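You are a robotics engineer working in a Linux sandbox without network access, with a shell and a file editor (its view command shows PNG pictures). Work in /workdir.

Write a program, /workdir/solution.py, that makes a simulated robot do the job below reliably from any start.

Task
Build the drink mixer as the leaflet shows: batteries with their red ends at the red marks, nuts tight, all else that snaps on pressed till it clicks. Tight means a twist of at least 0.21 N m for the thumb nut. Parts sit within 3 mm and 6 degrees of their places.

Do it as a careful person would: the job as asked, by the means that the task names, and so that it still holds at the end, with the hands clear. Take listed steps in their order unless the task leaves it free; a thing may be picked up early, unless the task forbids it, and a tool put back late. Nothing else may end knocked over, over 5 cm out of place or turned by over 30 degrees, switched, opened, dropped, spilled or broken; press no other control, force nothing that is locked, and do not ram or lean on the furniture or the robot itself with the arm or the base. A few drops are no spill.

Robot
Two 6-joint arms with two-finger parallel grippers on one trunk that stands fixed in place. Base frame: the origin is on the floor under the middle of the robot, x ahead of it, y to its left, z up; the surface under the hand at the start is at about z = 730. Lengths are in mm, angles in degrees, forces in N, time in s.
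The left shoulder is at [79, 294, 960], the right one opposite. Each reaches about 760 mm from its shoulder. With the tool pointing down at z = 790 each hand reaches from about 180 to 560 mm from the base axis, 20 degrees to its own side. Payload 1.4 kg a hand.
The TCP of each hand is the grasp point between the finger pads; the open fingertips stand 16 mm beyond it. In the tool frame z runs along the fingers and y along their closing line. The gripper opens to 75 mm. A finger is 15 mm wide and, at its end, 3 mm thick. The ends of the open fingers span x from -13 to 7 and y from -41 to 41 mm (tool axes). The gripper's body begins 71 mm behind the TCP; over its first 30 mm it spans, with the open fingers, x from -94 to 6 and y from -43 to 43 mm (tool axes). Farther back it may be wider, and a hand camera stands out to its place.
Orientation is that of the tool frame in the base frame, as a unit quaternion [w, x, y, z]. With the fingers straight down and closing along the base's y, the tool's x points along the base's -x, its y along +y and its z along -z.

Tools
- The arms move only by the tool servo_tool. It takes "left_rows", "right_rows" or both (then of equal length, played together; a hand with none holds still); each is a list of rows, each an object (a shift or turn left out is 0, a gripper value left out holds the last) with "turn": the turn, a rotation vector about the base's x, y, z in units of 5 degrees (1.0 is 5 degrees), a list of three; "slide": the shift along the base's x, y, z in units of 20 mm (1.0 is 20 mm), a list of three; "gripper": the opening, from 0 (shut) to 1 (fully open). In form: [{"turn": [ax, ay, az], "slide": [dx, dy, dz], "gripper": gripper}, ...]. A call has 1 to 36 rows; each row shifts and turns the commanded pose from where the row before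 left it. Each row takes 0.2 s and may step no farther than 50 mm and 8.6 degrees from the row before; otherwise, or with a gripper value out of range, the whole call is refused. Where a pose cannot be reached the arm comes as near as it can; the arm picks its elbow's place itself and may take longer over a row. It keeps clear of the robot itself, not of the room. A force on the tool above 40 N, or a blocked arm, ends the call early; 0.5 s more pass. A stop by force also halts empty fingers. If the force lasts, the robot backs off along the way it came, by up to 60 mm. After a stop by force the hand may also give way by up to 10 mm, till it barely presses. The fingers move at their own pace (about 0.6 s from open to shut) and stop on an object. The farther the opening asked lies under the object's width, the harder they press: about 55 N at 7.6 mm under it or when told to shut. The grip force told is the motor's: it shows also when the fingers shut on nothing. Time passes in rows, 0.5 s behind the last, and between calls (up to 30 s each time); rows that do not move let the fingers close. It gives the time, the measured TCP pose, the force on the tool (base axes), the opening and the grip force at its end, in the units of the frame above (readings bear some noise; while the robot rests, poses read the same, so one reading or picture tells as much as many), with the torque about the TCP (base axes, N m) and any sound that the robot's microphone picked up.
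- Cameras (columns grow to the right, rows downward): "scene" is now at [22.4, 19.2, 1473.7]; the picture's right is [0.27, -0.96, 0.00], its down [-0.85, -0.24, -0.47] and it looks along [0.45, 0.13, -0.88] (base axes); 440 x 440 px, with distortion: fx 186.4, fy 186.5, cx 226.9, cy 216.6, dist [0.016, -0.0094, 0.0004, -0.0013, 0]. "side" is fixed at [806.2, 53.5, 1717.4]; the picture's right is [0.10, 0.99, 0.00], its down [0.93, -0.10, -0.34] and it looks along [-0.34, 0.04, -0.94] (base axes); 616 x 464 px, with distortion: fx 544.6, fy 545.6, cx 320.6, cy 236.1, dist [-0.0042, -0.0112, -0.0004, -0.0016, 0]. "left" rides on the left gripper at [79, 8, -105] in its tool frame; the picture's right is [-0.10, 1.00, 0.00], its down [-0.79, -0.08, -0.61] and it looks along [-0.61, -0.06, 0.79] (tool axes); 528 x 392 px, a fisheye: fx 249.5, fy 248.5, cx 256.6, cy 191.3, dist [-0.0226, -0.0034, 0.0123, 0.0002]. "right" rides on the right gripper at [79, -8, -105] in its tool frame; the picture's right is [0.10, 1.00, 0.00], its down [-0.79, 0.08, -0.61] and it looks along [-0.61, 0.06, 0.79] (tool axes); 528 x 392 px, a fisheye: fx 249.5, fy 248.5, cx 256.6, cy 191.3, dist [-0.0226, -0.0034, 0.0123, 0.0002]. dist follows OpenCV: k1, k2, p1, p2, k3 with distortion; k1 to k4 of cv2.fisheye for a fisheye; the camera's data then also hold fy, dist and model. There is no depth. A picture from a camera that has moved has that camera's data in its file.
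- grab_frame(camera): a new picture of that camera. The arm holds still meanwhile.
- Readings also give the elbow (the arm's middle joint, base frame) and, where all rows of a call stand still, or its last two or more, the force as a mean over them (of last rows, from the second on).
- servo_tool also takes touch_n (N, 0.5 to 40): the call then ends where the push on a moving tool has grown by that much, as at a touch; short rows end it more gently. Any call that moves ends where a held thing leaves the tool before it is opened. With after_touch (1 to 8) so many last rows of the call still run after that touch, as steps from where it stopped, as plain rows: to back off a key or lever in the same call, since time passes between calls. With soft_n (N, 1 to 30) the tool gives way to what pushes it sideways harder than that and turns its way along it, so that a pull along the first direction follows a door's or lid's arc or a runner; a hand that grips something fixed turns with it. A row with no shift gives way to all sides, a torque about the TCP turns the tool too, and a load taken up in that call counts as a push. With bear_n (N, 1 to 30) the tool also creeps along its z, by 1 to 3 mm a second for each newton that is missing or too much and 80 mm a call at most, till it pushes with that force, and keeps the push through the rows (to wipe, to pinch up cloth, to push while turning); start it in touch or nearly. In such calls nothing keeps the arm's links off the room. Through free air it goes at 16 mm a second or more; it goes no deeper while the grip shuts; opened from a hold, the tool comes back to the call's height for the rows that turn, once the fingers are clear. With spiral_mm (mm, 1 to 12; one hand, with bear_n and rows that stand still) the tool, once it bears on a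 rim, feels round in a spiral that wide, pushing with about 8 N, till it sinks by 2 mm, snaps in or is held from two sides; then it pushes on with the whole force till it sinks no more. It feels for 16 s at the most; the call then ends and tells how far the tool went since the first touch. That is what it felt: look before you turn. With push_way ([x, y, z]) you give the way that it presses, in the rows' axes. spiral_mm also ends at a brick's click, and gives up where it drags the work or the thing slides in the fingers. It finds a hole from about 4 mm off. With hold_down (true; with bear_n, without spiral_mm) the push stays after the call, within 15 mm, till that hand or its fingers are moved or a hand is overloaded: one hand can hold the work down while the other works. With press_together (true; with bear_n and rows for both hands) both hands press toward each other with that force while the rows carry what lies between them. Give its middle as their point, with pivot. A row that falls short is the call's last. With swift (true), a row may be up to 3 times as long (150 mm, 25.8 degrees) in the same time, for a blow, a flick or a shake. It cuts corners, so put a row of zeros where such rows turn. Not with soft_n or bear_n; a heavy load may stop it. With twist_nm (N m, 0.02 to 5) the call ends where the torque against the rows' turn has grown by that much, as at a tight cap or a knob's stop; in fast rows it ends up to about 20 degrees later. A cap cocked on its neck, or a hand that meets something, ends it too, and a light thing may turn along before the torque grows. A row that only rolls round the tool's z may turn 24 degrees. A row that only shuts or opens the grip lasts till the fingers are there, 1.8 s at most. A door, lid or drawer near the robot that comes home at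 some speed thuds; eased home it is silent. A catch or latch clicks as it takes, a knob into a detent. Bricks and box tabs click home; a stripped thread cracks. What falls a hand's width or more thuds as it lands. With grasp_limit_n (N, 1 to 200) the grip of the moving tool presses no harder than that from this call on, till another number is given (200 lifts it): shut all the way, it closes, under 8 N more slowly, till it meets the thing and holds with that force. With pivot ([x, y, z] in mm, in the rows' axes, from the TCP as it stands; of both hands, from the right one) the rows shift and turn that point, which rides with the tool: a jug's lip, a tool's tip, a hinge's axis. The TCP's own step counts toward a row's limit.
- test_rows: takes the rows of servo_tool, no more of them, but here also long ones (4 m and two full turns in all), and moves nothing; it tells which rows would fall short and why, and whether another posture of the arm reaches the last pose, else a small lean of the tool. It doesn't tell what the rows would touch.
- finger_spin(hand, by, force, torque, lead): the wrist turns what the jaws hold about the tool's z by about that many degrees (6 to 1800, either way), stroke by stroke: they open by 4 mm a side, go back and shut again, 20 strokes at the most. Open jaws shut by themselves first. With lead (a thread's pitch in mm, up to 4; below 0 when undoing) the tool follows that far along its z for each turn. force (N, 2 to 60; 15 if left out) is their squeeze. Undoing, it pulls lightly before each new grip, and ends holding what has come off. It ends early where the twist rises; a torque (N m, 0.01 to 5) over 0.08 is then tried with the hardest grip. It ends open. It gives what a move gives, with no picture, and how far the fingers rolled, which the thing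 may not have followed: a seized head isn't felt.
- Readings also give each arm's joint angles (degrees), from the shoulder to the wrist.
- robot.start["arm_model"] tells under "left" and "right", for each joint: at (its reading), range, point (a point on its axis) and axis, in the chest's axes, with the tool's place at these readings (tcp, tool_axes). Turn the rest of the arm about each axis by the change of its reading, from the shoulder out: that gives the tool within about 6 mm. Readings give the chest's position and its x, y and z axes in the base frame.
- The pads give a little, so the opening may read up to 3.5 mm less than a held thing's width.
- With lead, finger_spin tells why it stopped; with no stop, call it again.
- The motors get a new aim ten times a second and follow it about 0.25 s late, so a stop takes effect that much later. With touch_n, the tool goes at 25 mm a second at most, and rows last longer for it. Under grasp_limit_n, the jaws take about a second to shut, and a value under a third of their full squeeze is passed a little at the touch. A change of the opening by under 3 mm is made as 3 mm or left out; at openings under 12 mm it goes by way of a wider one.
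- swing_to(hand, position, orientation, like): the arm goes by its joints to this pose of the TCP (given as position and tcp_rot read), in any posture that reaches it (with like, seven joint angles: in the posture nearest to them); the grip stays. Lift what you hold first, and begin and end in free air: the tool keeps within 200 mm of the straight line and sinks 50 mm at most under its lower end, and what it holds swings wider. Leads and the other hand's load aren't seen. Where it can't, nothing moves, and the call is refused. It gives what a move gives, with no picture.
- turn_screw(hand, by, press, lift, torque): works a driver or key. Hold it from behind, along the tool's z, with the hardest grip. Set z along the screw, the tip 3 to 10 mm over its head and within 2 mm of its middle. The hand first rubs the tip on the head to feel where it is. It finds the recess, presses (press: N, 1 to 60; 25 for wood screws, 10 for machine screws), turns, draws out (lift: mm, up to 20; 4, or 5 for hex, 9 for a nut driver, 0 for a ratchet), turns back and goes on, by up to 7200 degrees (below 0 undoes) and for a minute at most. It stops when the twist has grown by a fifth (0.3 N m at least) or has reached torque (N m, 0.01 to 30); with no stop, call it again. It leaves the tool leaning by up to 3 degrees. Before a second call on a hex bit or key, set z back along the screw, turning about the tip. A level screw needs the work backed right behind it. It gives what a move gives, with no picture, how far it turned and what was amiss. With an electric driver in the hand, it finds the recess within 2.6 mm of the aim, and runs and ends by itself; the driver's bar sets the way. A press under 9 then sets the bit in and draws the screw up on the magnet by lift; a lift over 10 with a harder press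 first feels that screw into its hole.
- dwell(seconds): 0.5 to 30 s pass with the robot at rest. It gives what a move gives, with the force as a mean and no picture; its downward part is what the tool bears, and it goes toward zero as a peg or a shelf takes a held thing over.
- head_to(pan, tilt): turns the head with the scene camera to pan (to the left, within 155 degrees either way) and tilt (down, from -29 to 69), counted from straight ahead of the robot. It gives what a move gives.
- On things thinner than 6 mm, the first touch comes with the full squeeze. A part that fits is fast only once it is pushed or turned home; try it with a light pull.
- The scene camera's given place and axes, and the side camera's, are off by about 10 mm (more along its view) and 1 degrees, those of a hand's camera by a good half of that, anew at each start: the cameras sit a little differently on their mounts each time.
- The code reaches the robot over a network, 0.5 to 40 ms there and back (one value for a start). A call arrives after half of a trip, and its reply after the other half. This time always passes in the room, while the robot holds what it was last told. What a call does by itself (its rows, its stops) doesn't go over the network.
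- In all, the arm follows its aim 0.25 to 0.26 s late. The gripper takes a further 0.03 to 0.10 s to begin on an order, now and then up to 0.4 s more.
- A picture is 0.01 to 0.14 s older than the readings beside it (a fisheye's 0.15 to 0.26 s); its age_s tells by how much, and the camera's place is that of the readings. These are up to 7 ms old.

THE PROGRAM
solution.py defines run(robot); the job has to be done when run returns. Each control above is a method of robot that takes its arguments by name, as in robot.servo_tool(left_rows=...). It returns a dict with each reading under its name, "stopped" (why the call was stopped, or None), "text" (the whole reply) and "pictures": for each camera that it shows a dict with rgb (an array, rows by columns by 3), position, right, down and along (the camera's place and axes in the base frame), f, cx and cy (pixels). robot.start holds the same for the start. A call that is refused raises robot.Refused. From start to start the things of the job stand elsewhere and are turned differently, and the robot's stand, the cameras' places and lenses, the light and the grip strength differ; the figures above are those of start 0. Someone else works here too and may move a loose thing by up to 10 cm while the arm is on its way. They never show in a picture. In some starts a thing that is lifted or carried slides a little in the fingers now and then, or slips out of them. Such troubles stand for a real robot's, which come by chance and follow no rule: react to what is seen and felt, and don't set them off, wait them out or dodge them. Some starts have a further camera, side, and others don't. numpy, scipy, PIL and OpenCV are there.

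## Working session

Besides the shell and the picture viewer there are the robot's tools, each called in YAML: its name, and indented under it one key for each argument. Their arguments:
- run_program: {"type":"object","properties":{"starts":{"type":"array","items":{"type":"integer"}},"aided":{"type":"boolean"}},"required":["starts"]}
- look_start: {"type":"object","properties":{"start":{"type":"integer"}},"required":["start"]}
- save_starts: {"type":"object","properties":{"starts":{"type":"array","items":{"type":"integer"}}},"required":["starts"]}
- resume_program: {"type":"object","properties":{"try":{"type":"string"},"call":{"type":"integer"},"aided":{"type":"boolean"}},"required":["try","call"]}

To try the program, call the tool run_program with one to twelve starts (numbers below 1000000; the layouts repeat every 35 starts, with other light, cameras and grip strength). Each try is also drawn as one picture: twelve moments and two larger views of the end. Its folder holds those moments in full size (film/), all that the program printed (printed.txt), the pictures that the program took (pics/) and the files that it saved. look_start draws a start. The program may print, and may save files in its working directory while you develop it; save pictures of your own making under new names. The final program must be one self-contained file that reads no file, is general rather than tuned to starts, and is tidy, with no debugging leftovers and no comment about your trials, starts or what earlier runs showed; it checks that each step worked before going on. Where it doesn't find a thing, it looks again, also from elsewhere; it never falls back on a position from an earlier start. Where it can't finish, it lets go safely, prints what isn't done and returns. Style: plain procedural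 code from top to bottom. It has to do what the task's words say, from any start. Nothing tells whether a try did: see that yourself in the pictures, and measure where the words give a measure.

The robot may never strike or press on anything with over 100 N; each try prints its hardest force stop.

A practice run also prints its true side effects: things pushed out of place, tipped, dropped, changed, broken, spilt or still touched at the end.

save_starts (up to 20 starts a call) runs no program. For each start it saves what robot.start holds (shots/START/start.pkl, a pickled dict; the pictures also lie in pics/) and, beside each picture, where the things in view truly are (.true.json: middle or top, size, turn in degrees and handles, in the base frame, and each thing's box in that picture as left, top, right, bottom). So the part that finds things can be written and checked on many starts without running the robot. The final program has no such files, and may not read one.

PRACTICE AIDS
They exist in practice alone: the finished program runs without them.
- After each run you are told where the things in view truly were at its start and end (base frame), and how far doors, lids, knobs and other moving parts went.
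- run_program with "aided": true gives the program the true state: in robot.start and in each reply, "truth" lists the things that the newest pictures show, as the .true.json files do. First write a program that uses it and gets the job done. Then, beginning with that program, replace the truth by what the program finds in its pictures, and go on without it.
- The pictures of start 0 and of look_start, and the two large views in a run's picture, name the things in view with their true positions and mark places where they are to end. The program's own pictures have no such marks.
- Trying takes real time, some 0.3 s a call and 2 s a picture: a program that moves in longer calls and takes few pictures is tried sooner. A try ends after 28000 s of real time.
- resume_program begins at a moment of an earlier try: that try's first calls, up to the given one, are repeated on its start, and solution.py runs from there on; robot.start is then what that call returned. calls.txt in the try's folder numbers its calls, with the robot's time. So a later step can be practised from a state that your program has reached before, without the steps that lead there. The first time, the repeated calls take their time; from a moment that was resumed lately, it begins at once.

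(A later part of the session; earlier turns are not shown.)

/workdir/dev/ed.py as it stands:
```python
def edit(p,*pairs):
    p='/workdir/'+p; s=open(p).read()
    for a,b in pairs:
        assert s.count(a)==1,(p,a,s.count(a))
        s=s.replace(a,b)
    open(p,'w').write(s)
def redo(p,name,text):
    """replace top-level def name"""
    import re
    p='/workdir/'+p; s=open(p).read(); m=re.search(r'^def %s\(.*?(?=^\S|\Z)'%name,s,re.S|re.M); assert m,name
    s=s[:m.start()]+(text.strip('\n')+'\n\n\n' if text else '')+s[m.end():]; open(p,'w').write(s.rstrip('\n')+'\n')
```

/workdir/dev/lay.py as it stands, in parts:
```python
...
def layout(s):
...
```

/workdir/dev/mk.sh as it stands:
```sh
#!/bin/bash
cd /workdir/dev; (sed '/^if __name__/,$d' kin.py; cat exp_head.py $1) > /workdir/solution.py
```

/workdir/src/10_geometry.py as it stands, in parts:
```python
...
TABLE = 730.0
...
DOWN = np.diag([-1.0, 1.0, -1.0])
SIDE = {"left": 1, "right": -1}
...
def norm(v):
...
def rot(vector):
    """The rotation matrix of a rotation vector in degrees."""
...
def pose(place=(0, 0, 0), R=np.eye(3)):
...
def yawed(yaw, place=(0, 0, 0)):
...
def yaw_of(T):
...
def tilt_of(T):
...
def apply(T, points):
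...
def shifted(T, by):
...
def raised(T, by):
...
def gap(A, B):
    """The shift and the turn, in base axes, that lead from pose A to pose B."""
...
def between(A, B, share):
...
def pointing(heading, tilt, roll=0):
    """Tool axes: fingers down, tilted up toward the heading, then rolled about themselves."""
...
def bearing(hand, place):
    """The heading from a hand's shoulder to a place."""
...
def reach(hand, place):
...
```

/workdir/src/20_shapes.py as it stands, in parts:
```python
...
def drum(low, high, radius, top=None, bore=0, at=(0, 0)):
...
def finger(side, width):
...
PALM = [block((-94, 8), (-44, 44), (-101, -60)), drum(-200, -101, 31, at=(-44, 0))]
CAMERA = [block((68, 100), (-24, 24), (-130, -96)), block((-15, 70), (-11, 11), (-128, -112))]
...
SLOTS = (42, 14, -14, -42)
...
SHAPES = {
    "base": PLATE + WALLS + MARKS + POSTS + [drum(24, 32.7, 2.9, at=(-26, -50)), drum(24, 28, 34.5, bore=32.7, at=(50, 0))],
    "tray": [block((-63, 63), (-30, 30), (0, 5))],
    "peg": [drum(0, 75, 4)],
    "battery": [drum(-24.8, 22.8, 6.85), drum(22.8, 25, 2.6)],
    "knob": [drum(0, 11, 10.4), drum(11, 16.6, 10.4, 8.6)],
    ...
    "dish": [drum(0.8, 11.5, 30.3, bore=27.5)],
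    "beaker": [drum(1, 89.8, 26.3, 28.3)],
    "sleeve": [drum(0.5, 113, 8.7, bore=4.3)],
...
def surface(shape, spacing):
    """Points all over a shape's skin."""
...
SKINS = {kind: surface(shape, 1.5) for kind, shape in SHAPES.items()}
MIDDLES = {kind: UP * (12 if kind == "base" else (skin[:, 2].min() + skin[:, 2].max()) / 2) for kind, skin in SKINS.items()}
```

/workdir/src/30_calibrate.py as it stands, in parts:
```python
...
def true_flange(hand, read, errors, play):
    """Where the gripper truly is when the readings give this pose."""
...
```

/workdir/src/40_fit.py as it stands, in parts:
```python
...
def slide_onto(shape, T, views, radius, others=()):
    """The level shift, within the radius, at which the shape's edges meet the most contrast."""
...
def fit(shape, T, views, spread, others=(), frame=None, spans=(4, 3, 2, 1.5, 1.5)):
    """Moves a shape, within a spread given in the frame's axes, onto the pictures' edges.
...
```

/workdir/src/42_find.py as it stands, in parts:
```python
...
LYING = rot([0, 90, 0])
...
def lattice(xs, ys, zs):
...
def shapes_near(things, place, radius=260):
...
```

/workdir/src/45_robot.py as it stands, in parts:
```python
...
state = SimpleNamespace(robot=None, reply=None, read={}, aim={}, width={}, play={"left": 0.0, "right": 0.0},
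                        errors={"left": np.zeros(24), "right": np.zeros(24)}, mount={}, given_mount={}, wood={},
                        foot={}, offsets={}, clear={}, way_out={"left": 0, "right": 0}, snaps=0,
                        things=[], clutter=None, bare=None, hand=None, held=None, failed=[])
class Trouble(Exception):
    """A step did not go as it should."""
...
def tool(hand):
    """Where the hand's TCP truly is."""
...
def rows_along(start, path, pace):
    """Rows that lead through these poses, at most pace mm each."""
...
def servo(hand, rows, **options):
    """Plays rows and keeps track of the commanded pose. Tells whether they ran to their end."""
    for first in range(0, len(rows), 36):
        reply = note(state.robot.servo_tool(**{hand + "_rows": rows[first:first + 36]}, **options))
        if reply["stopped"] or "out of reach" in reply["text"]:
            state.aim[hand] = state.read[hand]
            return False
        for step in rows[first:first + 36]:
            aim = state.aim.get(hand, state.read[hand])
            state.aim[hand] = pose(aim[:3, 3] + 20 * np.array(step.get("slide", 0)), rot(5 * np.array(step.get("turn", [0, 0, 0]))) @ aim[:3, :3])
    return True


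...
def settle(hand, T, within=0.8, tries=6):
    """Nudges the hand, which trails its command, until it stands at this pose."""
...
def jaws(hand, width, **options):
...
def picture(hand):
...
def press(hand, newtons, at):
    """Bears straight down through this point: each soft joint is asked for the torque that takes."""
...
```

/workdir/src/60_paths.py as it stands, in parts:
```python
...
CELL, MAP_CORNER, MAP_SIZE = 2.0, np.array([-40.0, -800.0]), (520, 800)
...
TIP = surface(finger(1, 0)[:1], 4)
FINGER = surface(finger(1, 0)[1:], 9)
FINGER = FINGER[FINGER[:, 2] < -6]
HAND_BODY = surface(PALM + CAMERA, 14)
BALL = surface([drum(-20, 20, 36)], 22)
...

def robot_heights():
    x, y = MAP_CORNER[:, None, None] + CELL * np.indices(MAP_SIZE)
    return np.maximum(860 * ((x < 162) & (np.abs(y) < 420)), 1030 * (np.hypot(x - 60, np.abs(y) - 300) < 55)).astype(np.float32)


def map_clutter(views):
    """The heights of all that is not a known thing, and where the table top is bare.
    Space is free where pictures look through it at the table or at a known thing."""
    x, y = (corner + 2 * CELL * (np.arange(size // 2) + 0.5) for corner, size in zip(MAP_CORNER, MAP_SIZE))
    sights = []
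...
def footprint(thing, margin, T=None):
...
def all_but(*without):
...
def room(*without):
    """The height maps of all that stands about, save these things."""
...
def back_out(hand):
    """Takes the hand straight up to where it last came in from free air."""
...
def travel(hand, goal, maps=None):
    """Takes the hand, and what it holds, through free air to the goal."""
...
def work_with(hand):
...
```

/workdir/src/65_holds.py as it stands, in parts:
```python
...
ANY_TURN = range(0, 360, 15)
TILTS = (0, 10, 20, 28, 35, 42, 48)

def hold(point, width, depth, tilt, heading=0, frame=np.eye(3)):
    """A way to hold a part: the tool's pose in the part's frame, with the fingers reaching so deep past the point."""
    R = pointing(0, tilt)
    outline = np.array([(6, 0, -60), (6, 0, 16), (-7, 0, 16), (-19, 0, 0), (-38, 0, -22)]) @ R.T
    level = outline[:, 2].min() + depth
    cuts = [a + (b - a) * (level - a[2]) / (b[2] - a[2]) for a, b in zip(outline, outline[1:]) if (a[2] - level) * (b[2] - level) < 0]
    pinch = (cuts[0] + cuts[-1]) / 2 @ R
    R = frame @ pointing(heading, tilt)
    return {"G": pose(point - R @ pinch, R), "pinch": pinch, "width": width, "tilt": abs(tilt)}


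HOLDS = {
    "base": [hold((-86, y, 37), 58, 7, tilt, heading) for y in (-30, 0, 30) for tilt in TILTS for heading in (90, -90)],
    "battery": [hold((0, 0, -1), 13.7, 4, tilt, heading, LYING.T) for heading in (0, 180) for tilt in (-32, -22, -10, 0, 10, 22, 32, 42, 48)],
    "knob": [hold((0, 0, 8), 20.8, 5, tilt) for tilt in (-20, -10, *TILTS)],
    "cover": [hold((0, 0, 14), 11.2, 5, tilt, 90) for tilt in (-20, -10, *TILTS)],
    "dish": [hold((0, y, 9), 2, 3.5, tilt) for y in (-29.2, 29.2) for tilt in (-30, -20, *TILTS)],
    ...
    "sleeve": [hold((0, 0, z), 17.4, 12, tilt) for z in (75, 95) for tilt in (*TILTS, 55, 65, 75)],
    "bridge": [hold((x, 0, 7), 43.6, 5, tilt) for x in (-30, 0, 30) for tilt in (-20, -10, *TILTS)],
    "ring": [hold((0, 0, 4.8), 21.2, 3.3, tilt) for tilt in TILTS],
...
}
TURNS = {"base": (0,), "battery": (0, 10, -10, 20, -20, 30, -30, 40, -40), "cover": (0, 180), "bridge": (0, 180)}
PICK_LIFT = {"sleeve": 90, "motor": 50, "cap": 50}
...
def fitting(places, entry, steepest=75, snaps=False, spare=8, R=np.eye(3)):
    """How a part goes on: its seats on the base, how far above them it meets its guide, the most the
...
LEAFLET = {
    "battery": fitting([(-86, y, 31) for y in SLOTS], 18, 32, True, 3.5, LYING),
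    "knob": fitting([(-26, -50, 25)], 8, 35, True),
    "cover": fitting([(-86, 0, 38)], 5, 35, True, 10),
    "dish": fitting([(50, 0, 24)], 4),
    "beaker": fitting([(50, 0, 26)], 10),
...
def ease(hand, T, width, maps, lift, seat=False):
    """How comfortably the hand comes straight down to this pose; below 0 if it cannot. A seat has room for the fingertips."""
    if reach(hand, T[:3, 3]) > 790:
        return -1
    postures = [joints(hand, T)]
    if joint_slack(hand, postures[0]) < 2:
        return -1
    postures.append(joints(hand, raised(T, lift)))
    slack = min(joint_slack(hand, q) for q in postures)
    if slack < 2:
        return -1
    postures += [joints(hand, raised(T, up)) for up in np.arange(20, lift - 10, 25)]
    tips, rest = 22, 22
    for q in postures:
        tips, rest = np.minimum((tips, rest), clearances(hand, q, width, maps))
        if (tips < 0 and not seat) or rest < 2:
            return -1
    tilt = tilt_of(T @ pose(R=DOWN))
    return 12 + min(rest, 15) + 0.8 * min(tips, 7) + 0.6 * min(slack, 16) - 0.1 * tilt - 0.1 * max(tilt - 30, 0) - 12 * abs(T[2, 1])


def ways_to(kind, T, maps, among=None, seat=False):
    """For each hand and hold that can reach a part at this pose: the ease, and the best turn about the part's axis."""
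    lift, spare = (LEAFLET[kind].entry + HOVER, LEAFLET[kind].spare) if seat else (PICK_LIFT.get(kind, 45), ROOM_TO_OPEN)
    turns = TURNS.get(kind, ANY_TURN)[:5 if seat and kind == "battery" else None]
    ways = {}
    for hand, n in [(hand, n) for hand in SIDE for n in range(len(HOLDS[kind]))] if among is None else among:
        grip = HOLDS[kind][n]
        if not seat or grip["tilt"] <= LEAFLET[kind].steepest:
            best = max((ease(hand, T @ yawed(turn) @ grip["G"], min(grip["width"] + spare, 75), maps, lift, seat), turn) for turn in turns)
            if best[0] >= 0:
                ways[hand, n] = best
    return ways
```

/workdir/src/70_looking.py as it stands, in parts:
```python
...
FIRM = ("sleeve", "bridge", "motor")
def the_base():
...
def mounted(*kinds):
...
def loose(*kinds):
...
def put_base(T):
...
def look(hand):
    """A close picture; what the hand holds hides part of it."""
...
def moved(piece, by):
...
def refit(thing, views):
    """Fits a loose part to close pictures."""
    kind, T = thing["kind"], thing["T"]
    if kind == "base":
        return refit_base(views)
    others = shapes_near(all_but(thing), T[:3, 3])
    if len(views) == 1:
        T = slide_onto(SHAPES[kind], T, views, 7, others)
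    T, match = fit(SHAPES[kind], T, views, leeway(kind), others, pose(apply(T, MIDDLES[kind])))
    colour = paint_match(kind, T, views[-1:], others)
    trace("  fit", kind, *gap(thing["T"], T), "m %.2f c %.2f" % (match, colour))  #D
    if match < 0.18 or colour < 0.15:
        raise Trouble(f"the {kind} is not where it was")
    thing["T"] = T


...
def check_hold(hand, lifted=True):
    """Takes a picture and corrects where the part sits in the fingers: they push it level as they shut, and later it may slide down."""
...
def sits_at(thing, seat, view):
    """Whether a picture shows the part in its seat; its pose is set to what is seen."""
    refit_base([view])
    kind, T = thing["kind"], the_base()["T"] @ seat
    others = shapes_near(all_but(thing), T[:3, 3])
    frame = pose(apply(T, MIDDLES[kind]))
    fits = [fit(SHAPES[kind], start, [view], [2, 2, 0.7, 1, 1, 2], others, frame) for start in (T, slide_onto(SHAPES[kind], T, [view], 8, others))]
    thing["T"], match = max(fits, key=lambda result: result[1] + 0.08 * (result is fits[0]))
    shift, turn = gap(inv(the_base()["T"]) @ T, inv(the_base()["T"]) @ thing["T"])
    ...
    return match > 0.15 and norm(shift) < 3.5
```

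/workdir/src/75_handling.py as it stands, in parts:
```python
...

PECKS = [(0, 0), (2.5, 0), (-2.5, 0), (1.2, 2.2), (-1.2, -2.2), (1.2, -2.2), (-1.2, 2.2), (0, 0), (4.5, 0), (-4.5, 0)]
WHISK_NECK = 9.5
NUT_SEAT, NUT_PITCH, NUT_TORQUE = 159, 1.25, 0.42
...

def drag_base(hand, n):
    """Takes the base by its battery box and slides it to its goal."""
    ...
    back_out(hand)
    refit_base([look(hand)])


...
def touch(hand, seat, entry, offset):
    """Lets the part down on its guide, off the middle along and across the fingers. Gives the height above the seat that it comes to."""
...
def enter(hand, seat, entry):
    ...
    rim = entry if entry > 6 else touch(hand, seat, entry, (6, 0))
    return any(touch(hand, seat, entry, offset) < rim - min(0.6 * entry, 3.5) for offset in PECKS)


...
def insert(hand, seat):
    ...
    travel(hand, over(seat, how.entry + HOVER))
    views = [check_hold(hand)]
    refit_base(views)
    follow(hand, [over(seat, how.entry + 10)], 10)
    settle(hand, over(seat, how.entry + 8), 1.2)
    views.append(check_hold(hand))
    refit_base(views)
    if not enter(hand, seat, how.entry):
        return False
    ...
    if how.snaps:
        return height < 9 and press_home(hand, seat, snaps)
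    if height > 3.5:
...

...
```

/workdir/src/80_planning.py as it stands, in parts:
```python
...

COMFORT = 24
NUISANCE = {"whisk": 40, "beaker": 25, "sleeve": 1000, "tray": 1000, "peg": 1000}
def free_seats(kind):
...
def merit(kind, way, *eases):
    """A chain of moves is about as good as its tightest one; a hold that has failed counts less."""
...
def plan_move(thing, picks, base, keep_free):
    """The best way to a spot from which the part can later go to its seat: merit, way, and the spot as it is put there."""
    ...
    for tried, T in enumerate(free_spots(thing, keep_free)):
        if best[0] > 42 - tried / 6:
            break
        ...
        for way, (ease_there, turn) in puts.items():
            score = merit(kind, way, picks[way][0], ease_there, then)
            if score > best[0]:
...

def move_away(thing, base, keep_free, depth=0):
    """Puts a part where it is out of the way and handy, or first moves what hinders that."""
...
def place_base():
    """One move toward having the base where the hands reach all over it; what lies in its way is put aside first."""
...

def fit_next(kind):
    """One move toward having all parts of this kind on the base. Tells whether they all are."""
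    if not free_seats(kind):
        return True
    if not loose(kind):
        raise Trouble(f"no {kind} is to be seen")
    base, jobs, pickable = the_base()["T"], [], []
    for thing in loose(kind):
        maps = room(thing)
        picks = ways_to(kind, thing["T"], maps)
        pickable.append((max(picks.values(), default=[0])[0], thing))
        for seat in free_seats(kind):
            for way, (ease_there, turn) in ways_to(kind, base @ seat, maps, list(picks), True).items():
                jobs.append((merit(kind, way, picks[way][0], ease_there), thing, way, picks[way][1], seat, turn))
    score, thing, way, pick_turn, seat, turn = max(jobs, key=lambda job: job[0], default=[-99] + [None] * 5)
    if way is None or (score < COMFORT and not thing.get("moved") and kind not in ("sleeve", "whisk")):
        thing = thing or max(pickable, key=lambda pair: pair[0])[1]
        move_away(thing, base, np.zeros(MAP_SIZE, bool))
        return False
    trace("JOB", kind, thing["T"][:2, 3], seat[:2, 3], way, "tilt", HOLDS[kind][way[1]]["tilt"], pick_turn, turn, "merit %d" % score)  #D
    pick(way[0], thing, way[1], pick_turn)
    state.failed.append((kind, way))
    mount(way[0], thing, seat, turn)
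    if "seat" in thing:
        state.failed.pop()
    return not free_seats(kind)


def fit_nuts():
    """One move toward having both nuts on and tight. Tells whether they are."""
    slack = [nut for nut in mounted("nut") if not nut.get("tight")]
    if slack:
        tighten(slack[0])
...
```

```bash
cd /workdir && python3 - <<'E'
exec(open('/workdir/dev/ed.py').read())
edit('src/20_shapes.py',('[drum(-24.8, 22.8, 6.85), drum(22.8, 25, 2.6)]','[drum(-24.8, 12.3, 6.85), drum(12.3, 22.9, 6.85), drum(22.9, 25, 2.6)]'),
 ('[drum(1, 89.8, 26.3, 28.3)]','[drum(1, 89.8, 26.3, 28.3), drum(89.7, 89.8, 28.3)]'))
edit('src/45_robot.py',('''    state.aim[hand] = state.read[hand]
    if norm(gap(tool(hand), T)[0]) > 5 + within:
''','''    state.aim[hand] = state.read[hand]
    if norm(gap(tool(hand), T)[0]) > 5 + within:
        trace("  held back", *gap(tool(hand), T), state.reply[hand + "_wrist_force"])  #D
'''))
redo('src/45_robot.py','lower','''
def lower(hand, T, most=9.0):
    """Lets the hand straight down to this pose, steering it on the way, till it is there or bears on something.
    Gives how far above the pose it stays."""
    sunk = 0
    for _ in range(60):
        shift, turn = gap(tool(hand), T)
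        lead, twist = gap(state.read[hand], state.aim[hand])
        if shift[2] > -0.7 or lead[2] < -most - 8 * (sunk > 1):
            break
        aside = 0.7 * shift[:2] - 0.5 * lead[:2] * (norm(lead[:2]) > 6)
        down = np.clip(-shift[2] / 2 - 4, 2.5, 22) if lead[2] > -6 else 2.5
        if not servo(hand, rows_along(pose(), [pose([*aside, -down], rot(0.5 * turn * (norm(twist) < 4)))], 6) + [{}]):
            break
        sunk = gap(tool(hand), T)[0][2] - shift[2]
    return -gap(tool(hand), T)[0][2]
''')
edit('src/60_paths.py',('FINGER = surface(finger(1, 0)[1:], 9)','FINGER = surface(finger(1, 0)[1:], 7)'),
 ('HAND_BODY = surface(PALM + CAMERA, 14)','HAND_BODY = np.vstack([surface(PALM[:1] + CAMERA, 8), surface(PALM[1:], 12)])'))
redo('src/60_paths.py','robot_heights','''
def robot_heights():
    """The robot's own beam and shoulders; the arms keep off them by their readings, so these errors are added."""
    x, y = MAP_CORNER[:, None, None] + CELL * np.indices(MAP_SIZE)
    reads = [(hand, pose([260, side, 780], pointing(0, 0))) for hand in SIDE for side in (0, 250 * SIDE[hand])]
    off = np.max([apply(true_flange(hand, T, state.errors[hand], 0), [0, 0, -80]) - apply(T, [0, 0, -80]) for hand, T in reads], 0)
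    beam = (860 + off[2]) * ((x < 164 + off[0]) & (np.abs(y) < 430))
    return np.maximum(beam, 1030 * (np.hypot(x - 60, np.abs(y) - 300) < 55)).astype(np.float32)
''')
edit('src/65_holds.py',
 ('def hold(point, width, depth, tilt, heading=0, frame=np.eye(3)):','def hold(point, width, depth, tilt, heading=0, frame=np.eye(3), seats=True):'),
 ('"tilt": abs(tilt)}','"tilt": abs(tilt), "seats": seats}'),
 ('for tilt in (-32, -22, -10, 0, 10, 22, 32, 42, 48)],','''for tilt in (-32, -22, -10, 0, 10, 22, 32, 42, 48)]
               + [hold((0, 0, 0), 49, 4, tilt, heading, LYING.T, False) for heading in (90, -90) for tilt in (-30, *TILTS)],'''),
 ('''"cover": [hold((0, 0, 14), 11.2, 5, tilt, 90) for tilt in (-20, -10, *TILTS)],''','''"cover": [hold((0, 0, 14), width, 5, tilt, heading) for width, heading in ((11.2, 90), (42, 0)) for tilt in (-30, -20, -10, *TILTS)],'''),
 ('''for x in (-30, 0, 30) for tilt in (-20, -10, *TILTS)],''','''for x in (-30, 0, 30) for tilt in (-30, -20, -10, *TILTS)],'''),
 ('''TURNS = {"base": (0,), "battery": (0, 10, -10, 20, -20, 30, -30, 40, -40),''','''TURNS = {"base": (0,), "battery": (0,),'''),
 ('''    turns = TURNS.get(kind, ANY_TURN)[:5 if seat and kind == "battery" else None]''','''    turns = (0, 10, -10) if seat and kind == "battery" else TURNS.get(kind, ANY_TURN)'''),
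 ('''        if not seat or grip["tilt"] <= LEAFLET[kind].steepest:''','''        if not seat or (grip["seats"] and grip["tilt"] <= LEAFLET[kind].steepest):'''),
 ('''    return 12 + min(rest, 15) + 0.8 * min(tips, 7) + 0.6 * min(slack, 16) - 0.1 * tilt - 0.1 * max(tilt - 30, 0) - 12 * abs(T[2, 1])''',
  '''    space = min(rest, 15) - 2 * max(7 - rest, 0) + 0.8 * min(tips, 7) + 0.6 * min(slack, 16)
    return max(12 + space - 0.1 * tilt - 0.1 * max(tilt - 30, 0) - 25 * min(abs(T[2, 1]), 0.2), 0)'''),
 ('for y in SLOTS], 18, 32','for y in SLOTS], 16.5, 32'),
 ('fitting([(-26, -50, 25)], 8,','fitting([(-26, -50, 24.5)], 8.5,'))
redo('src/70_looking.py','refit_base','''
def refit_base(view, radius=10):
    """Fits the base, with the parts that sit on it without play, to a close picture."""
    T, firm = the_base()["T"], mounted(*FIRM)
    shape = SHAPES["base"] + [moved(piece, part["seat"][:3, 3]) for part in firm for piece in SHAPES[part["kind"]]]
    others = shapes_near(all_but(the_base(), state.held, *firm), T[:3, 3])
    starts = [T] + ([slide_onto(shape, yawed(yaw_of(T), [*T[:2, 3], TABLE]), [view], radius, others)] if radius else [])
    T, match = max((fit(shape, start, [view], [3, 3, 1.5, 0.6, 0.6, 2], others) for start in starts), key=lambda result: result[1])
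    trace("  base", *gap(the_base()["T"], T), "m %.2f" % match)  #D
    if match < 0.27:
        raise Trouble("the base is not where it was")
    put_base(T)
''')
edit('src/70_looking.py',('return refit_base(views)','return refit_base(views[-1])'),('    refit_base([view])\n','    refit_base(view)\n'))
s=open('src/75_handling.py').read().replace('refit_base([look(hand)])','refit_base(look(hand))'); open('src/75_handling.py','w').write(s)
edit('src/75_handling.py',
 ('''PECKS = [(0, 0), (2.5, 0), (-2.5, 0), (1.2, 2.2), (-1.2, -2.2), (1.2, -2.2), (-1.2, 2.2), (0, 0), (4.5, 0), (-4.5, 0)]
''','''PECKS = [(0, 0), (-2.3, 0), (2.3, 0), (-1.2, 2), (-1.2, -2), (1.2, 2), (1.2, -2), (0, 0), (-4.5, 0), (4.5, 0),
         (-3.5, 2), (-3.5, -2), (3.5, 2), (3.5, -2)]
LENGTHWISE_PECKS = [(0, 0), (-1.7, 0), (1.7, 0), (-3.4, 0), (3.4, 0), (0, 0), (-5, 0), (5, 0)]
'''),
 ('''    return any(touch(hand, seat, entry, offset) < rim - min(0.6 * entry, 3.5) for offset in PECKS)''',
  '''    pecks = LENGTHWISE_PECKS if state.held["kind"] == "battery" else PECKS
    return any(touch(hand, seat, entry, offset) < rim - (4.5 if entry > 6 else 2.2) for offset in pecks)'''),
 ('''    views = [check_hold(hand)]
    refit_base(views)
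''','''    refit_base(check_hold(hand))
'''),
 ('''    views.append(check_hold(hand))
    refit_base(views)
''','''    refit_base(check_hold(hand), 0)
'''),
 ('''        return height < 9 and''','''        return height < 10 and'''),
 ('''def drag_base(''','''def rake(hand, thing, T, pull):
    """Sets the shut fingertips on a part, or into it, at this pose, and draws it along."""
    offset = T[:3, 3] - thing["T"][:3, 3]
    work_with(hand)
    jaws(hand, 0)
    travel(hand, raised(T, 30))
    refit(thing, [look(hand)])
    T = pose([*(thing["T"][:3, 3] + offset)[:2], T[2, 3]], T[:3, :3])
    settle(hand, raised(T, 10), 1.5)
    lower(hand, T)
    if thing["kind"] != "dish":
        press(hand, 4, apply(tool(hand), [0, 0, 16]))
    start = tool(hand)
    servo(hand, rows_along(pose(), [pose(pull)], 6) + [{}])
    thing["T"] = shifted(thing["T"], gap(start, tool(hand))[0] * [1, 1, 0])
    trace("  raked", *gap(start, tool(hand)), state.reply[hand + "_wrist_force"])  #D
    back_out(hand)
    refit(thing, [look(hand)])


def drag_base('''))
redo('src/80_planning.py','move_away','''
def plan_rake(thing, maps):
    """The best way to draw a part toward the robot with the fingertips: ease, hand, the tool's pose and the pull."""
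    kind = thing["kind"]
    if kind in ("beaker", "sleeve", "whisk", "motor"):
        return None
    middle = apply(thing["T"], MIDDLES[kind])
    hand = min(SIDE, key=lambda hand: reach(hand, middle))
    heading, top = bearing(hand, middle), apply(thing["T"], SKINS[kind])[:, 2].max()
    toward = -rot([0, 0, heading])[:, 0]
    points = [np.r_[(middle + toward * near)[:2], TABLE + 6 if kind in ("dish", "bridge") else top - 3]
              for near in {"dish": (4, 12, 17), "bridge": (-4, 0)}.get(kind, (0, 3))]
    pulls = [rot([0, 0, turn]) @ toward * length for length in (90, 60, 35) for turn in (0, 30, -30, 60, -60)]
    pulls = [pull for pull in pulls if all(maps[2][footprint(thing, 0, shifted(thing["T"], pull * share))].max() < TABLE + 9 for share in (0.35, 0.7, 1))]
    options = []
    for tilt, roll, turn in lattice((35, 45, 52, 58, 63, 68), (0, 60, -60, 80, -80, 100, -100), (0, 12, -12)):
        R = pointing(heading + turn, tilt, roll)
        tips = np.vstack([TIP, TIP * [1, -1, 1]]) @ R.T
        lowest = tips[tips[:, 2] < tips[:, 2].min() + 1].mean(0)
        for rank, point in enumerate(points):
            T = pose(point - lowest, R)
            there = ease(hand, T, 0, maps, 30, True)
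            pull = there >= 0 and next((pull for pull in pulls if min(ease(hand, shifted(T, pull * k), 0, maps, 30, True) for k in (0.5, 1)) >= 0), False)
            if pull is not False:
                options.append((there - 3 * rank + 0.1 * norm(pull), hand, T, pull))
    return max(options, key=lambda option: option[0], default=None)


def move_away(thing, base, keep_free, depth=0):
    """Puts a part where it is out of the way and handy; else draws it nearer, or first moves what hinders either."""
    kind, front = thing["kind"], shifted(thing["T"], [-100, 0, 0])
    near = sorted((other for other in loose() if other is not thing and other["kind"] != "sleeve" and depth < 2),
                  key=lambda other: norm(other["T"][:2, 3] - between(thing["T"], front, 0.5)[:2, 3]))
    for least in (14, None, 0):
        for hindering in [[]] + [[other] for other in near[:5]] + [near[:2], near[:4]]:
            maps = room(thing, *hindering)
            picks = {} if least is None else ways_to(kind, thing["T"], maps)
            drawing = least is None and plan_rake(thing, maps)
            if not drawing and not any(result[0] >= least for result in picks.values()):
                continue
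            if hindering:
                return move_away(hindering[0], base, keep_free | footprint(thing, 70) | footprint(thing, 70, front), depth + 1)
            if drawing:
                trace("RAKE", kind, thing["T"][:2, 3], drawing[1], "tilt %d" % tilt_of(drawing[2] @ pose(R=DOWN)), drawing[3], "ease %d" % drawing[0])  #D
                return rake(drawing[1], thing, *drawing[2:])
            return relocate(thing, picks, *plan_move(thing, picks, base, keep_free)[1:])
    raise Trouble(f"the {kind} cannot be reached")


def relocate(thing, picks, way, T):
    if way is None:
        raise Trouble(f"no room to put the {thing['kind']} down")
    trace("MOVE", thing["kind"], thing["T"][:2, 3], "to", T[:2, 3], way, "tilt", HOLDS[thing["kind"]][way[1]]["tilt"], "ease %d" % picks[way][0])  #D
    state.failed.append((thing["kind"], way))
    pick(way[0], thing, way[1], picks[way][1])
    set_down(way[0], T)
    state.failed.pop()
    thing["moved"] = True
''')
redo('src/80_planning.py','fit_next','''
def fit_next(kind):
    """One move toward having all parts of this kind on the base. Tells whether they all are."""
    if not free_seats(kind):
        return True
    if not loose(kind):
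        raise Trouble(f"no {kind} is to be seen")
    base, nowhere, jobs, reachable = the_base()["T"], np.zeros(MAP_SIZE, bool), [], []
    for thing in loose(kind):
        maps = room(thing)
        picks = ways_to(kind, thing["T"], maps)
        reachable.append((max(picks.values(), default=[-1])[0], thing))
        for seat in free_seats(kind):
            for way, (ease_there, turn) in ways_to(kind, base @ seat, maps, list(picks), True).items():
                jobs.append((merit(kind, way, picks[way][0], ease_there), thing, picks, way, seat, turn))
    score, thing, picks, way, seat, turn = max(jobs, key=lambda job: job[0], default=[-99] + [None] * 5)
    if thing is None or (max(picks.values())[0] < 14 and not thing.get("moved") and kind != "sleeve"):
        move_away(thing or max(reachable, key=lambda pair: pair[0])[1], base, nowhere)
        return False
    if score < COMFORT and not thing.get("moved"):
        better, *move = plan_move(thing, picks, base, nowhere)
        if better > score + (16 if kind in ("sleeve", "whisk") else 4):
            relocate(thing, picks, *move)
            return False
    trace("JOB", kind, thing["T"][:2, 3], seat[:2, 3], way, "tilt", HOLDS[kind][way[1]]["tilt"], picks[way][1], turn, "merit %d" % score)  #D
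    state.failed.append((kind, way))
    pick(way[0], thing, way[1], picks[way][1])
    mount(way[0], thing, seat, turn)
    if "seat" in thing:
        state.failed.pop()
    return not free_seats(kind)
''')
edit('src/80_planning.py',('COMFORT = 24','COMFORT = 34'),
 ('''            score = merit(kind, way, picks[way][0], ease_there, then)''','''            score = merit(kind, way, min(picks[way][0], ease_there) + 5, then)'''),
 ('''        if best[0] > 42 - tried / 6:''','''        if best[0] > min(1.4 * max(later.values(), default=[20])[0], 1.4 * max(picks.values())[0] + 5, 45) - tried / 8:'''))
E
cat > dev/dry2.py <<'E'
exec(open('/workdir/dev/lay.py').read().split("if __name__=='__main__':\n    ims")[0])
trace=print
for h in SIDE: state.foot[h]=np.eye(4); state.offsets[h]=np.zeros(6)
state.clutter=robot_heights(); state.bare=np.zeros(MAP_SIZE,bool); state.bare[120:]=True
def pick(h,t,n,turn): state.held=t
def set_down(h,T): state.held['T']=T; state.held=None
def rake(h,t,T,pull): t['T']=shifted(t['T'],pull)
def drag_base(h,n): the_base()['T']=the_base()['goal']
def mount(h,t,seat,turn): t.update(seat=seat,T=the_base()['T']@seat); state.held=None
for s in map(int,sys.argv[1:]):
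    state.things=sorted(layout(s),key=lambda t:t['kind']!='base'); L=[]; trace=lambda *a:L.append(a); t0=time.time()
    for t in state.things:
        if t['kind']=='battery': t['T'][2,3]=737
    try:
        for i in range(12):
            if place_base(): break
        for kind in LEAFLET:
            if kind in('knob','motor','cap'): continue
            for i in range(14):
                if fit_next(kind): break
            else: L.append(('LOOP',kind))
    except Trouble as e: L.append(('TROUBLE',str(e)))
    print(s,'%ds'%(time.time()-t0),*['%s(%s%s)'%(a[0][0]+a[0][1].lower(),a[1][:6],a[-1][-3:] if a[0]!='MOVE' else '') if a[0] not in('BASE','TROUBLE') else ('B%s'%(a[-1] and a[-1][0].round(),) if a[0]=='BASE' else a) for a in L if a[0]!='JOB' or int(a[-1][-2:])<30],flush=True)
E
(python3 dev/dry2.py 0 4 13 19 22 17 > v/o1.txt 2>&1 & python3 dev/dry2.py 5 16 27 3 7 20 > v/o2.txt 2>&1; wait); cat v/o1.txt v/o2.txt
```

```text
0 21s B[445. -20.] Mo(nut) Mo(nut) Mo(whisk) Mo(batter) Ra(bridge 35) Ra(bridge 45) Ra(bridge 41) ('TROUBLE', 'the bridge cannot be reached')
4 24s B[450. -52.] Mo(ring) Mo(batter) Mo(bridge) Mo(batter) Ra(dish 24)
13 26s B[463.  20.] Mo(cover) Mo(batter) Mo(whisk) Mo(batter) Ra(battere 9) Ra(batter 40) Mo(batter) Ra(ring 38)
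19 24s B[456. 107.] Mo(ring) Ra(bridge 47)
22 14s B[325. 119.] Mo(batter) Mo(batter)
17 19s B[470.  17.] Mo(batter) Mo(beaker)
5 24s B[435. -45.] Mo(batter) Mo(ring) Mo(batter) Mo(bridge) Jo(batter 22) Mo(batter) Mo(beaker) Ra(dish 40)
16 27s B[ 430. -114.] Mo(batter) Mo(ring) Mo(bridge) Jo(batter 17) Ra(dishe 7) Mo(dish) Mo(beaker)
27 14s B[500. 200.] Mo(batter) Mo(batter) ('TROUBLE', 'the sleeve cannot be reached')
3 19s B[453. -65.] Mo(batter) Mo(batter) Mo(batter) Mo(cover)
7 17s BFalse Mo(batter) Mo(batter) Mo(batter) Jo(batter 26)
20 17s B[467.  62.] Mo(bridge) Mo(batter) Ra(batter 45) Mo(batter)
```

```bash
cd /workdir && ls && ls src dev && wc -l src/* && cat mk.sh
```

```text
__pycache__
dev
mk.sh
pics
runs
shots
solution.py
src
start0
v
dev:
b1.py
bundle.py
dims.py
dry.py
dry2.py
e1.py
e2.py
e3.py
e4.py
e5.py
e6.py
e7.py
e8.py
ed.py
exp_head.py
f1.py
geo.py
hooks.py
kin.py
lay.py
layouts.py
lib.py
lk.py
m1.py
mk.sh
p1.py
poses2.pkl
sfm.py
sv.py
t.py
t1.py
t2.py
t3.py
t4.py
t5.py
t6.py
t7.py
t8.py
t9.py
things2.pkl
tops.py
v6c.pkl

src:
00_head.py
10_geometry.py
20_shapes.py
30_calibrate.py
40_fit.py
42_find.py
45_robot.py
50_survey.py
60_paths.py
65_holds.py
70_looking.py
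75_handling.py
80_planning.py
90_run.py
   11 src/00_head.py
  155 src/10_geometry.py
  138 src/20_shapes.py
  144 src/30_calibrate.py
   84 src/40_fit.py
  173 src/42_find.py
  155 src/45_robot.py
   51 src/50_survey.py
  199 src/60_paths.py
   95 src/65_holds.py
  139 src/70_looking.py
  246 src/75_handling.py
  251 src/80_planning.py
   30 src/90_run.py
 1871 total
#!/bin/bash
# usage: mk.sh final | mk.sh 'python line for DEV settings' [more dev files] -> solution.py
cd /workdir
if [ "$1" = final ]; then for f in src/*.py; do grep -v '#D$' $f; echo; echo; done | python3 -c "import sys,re; print(re.sub(r'\n{4,}','\n\n\n',sys.stdin.read()).rstrip())" > solution.py
else (for f in src/*.py dev/hooks.py "${@:2}"; do cat $f; echo; echo; done; echo "$1") > solution.py; fi
python3 -m py_compile solution.py
```

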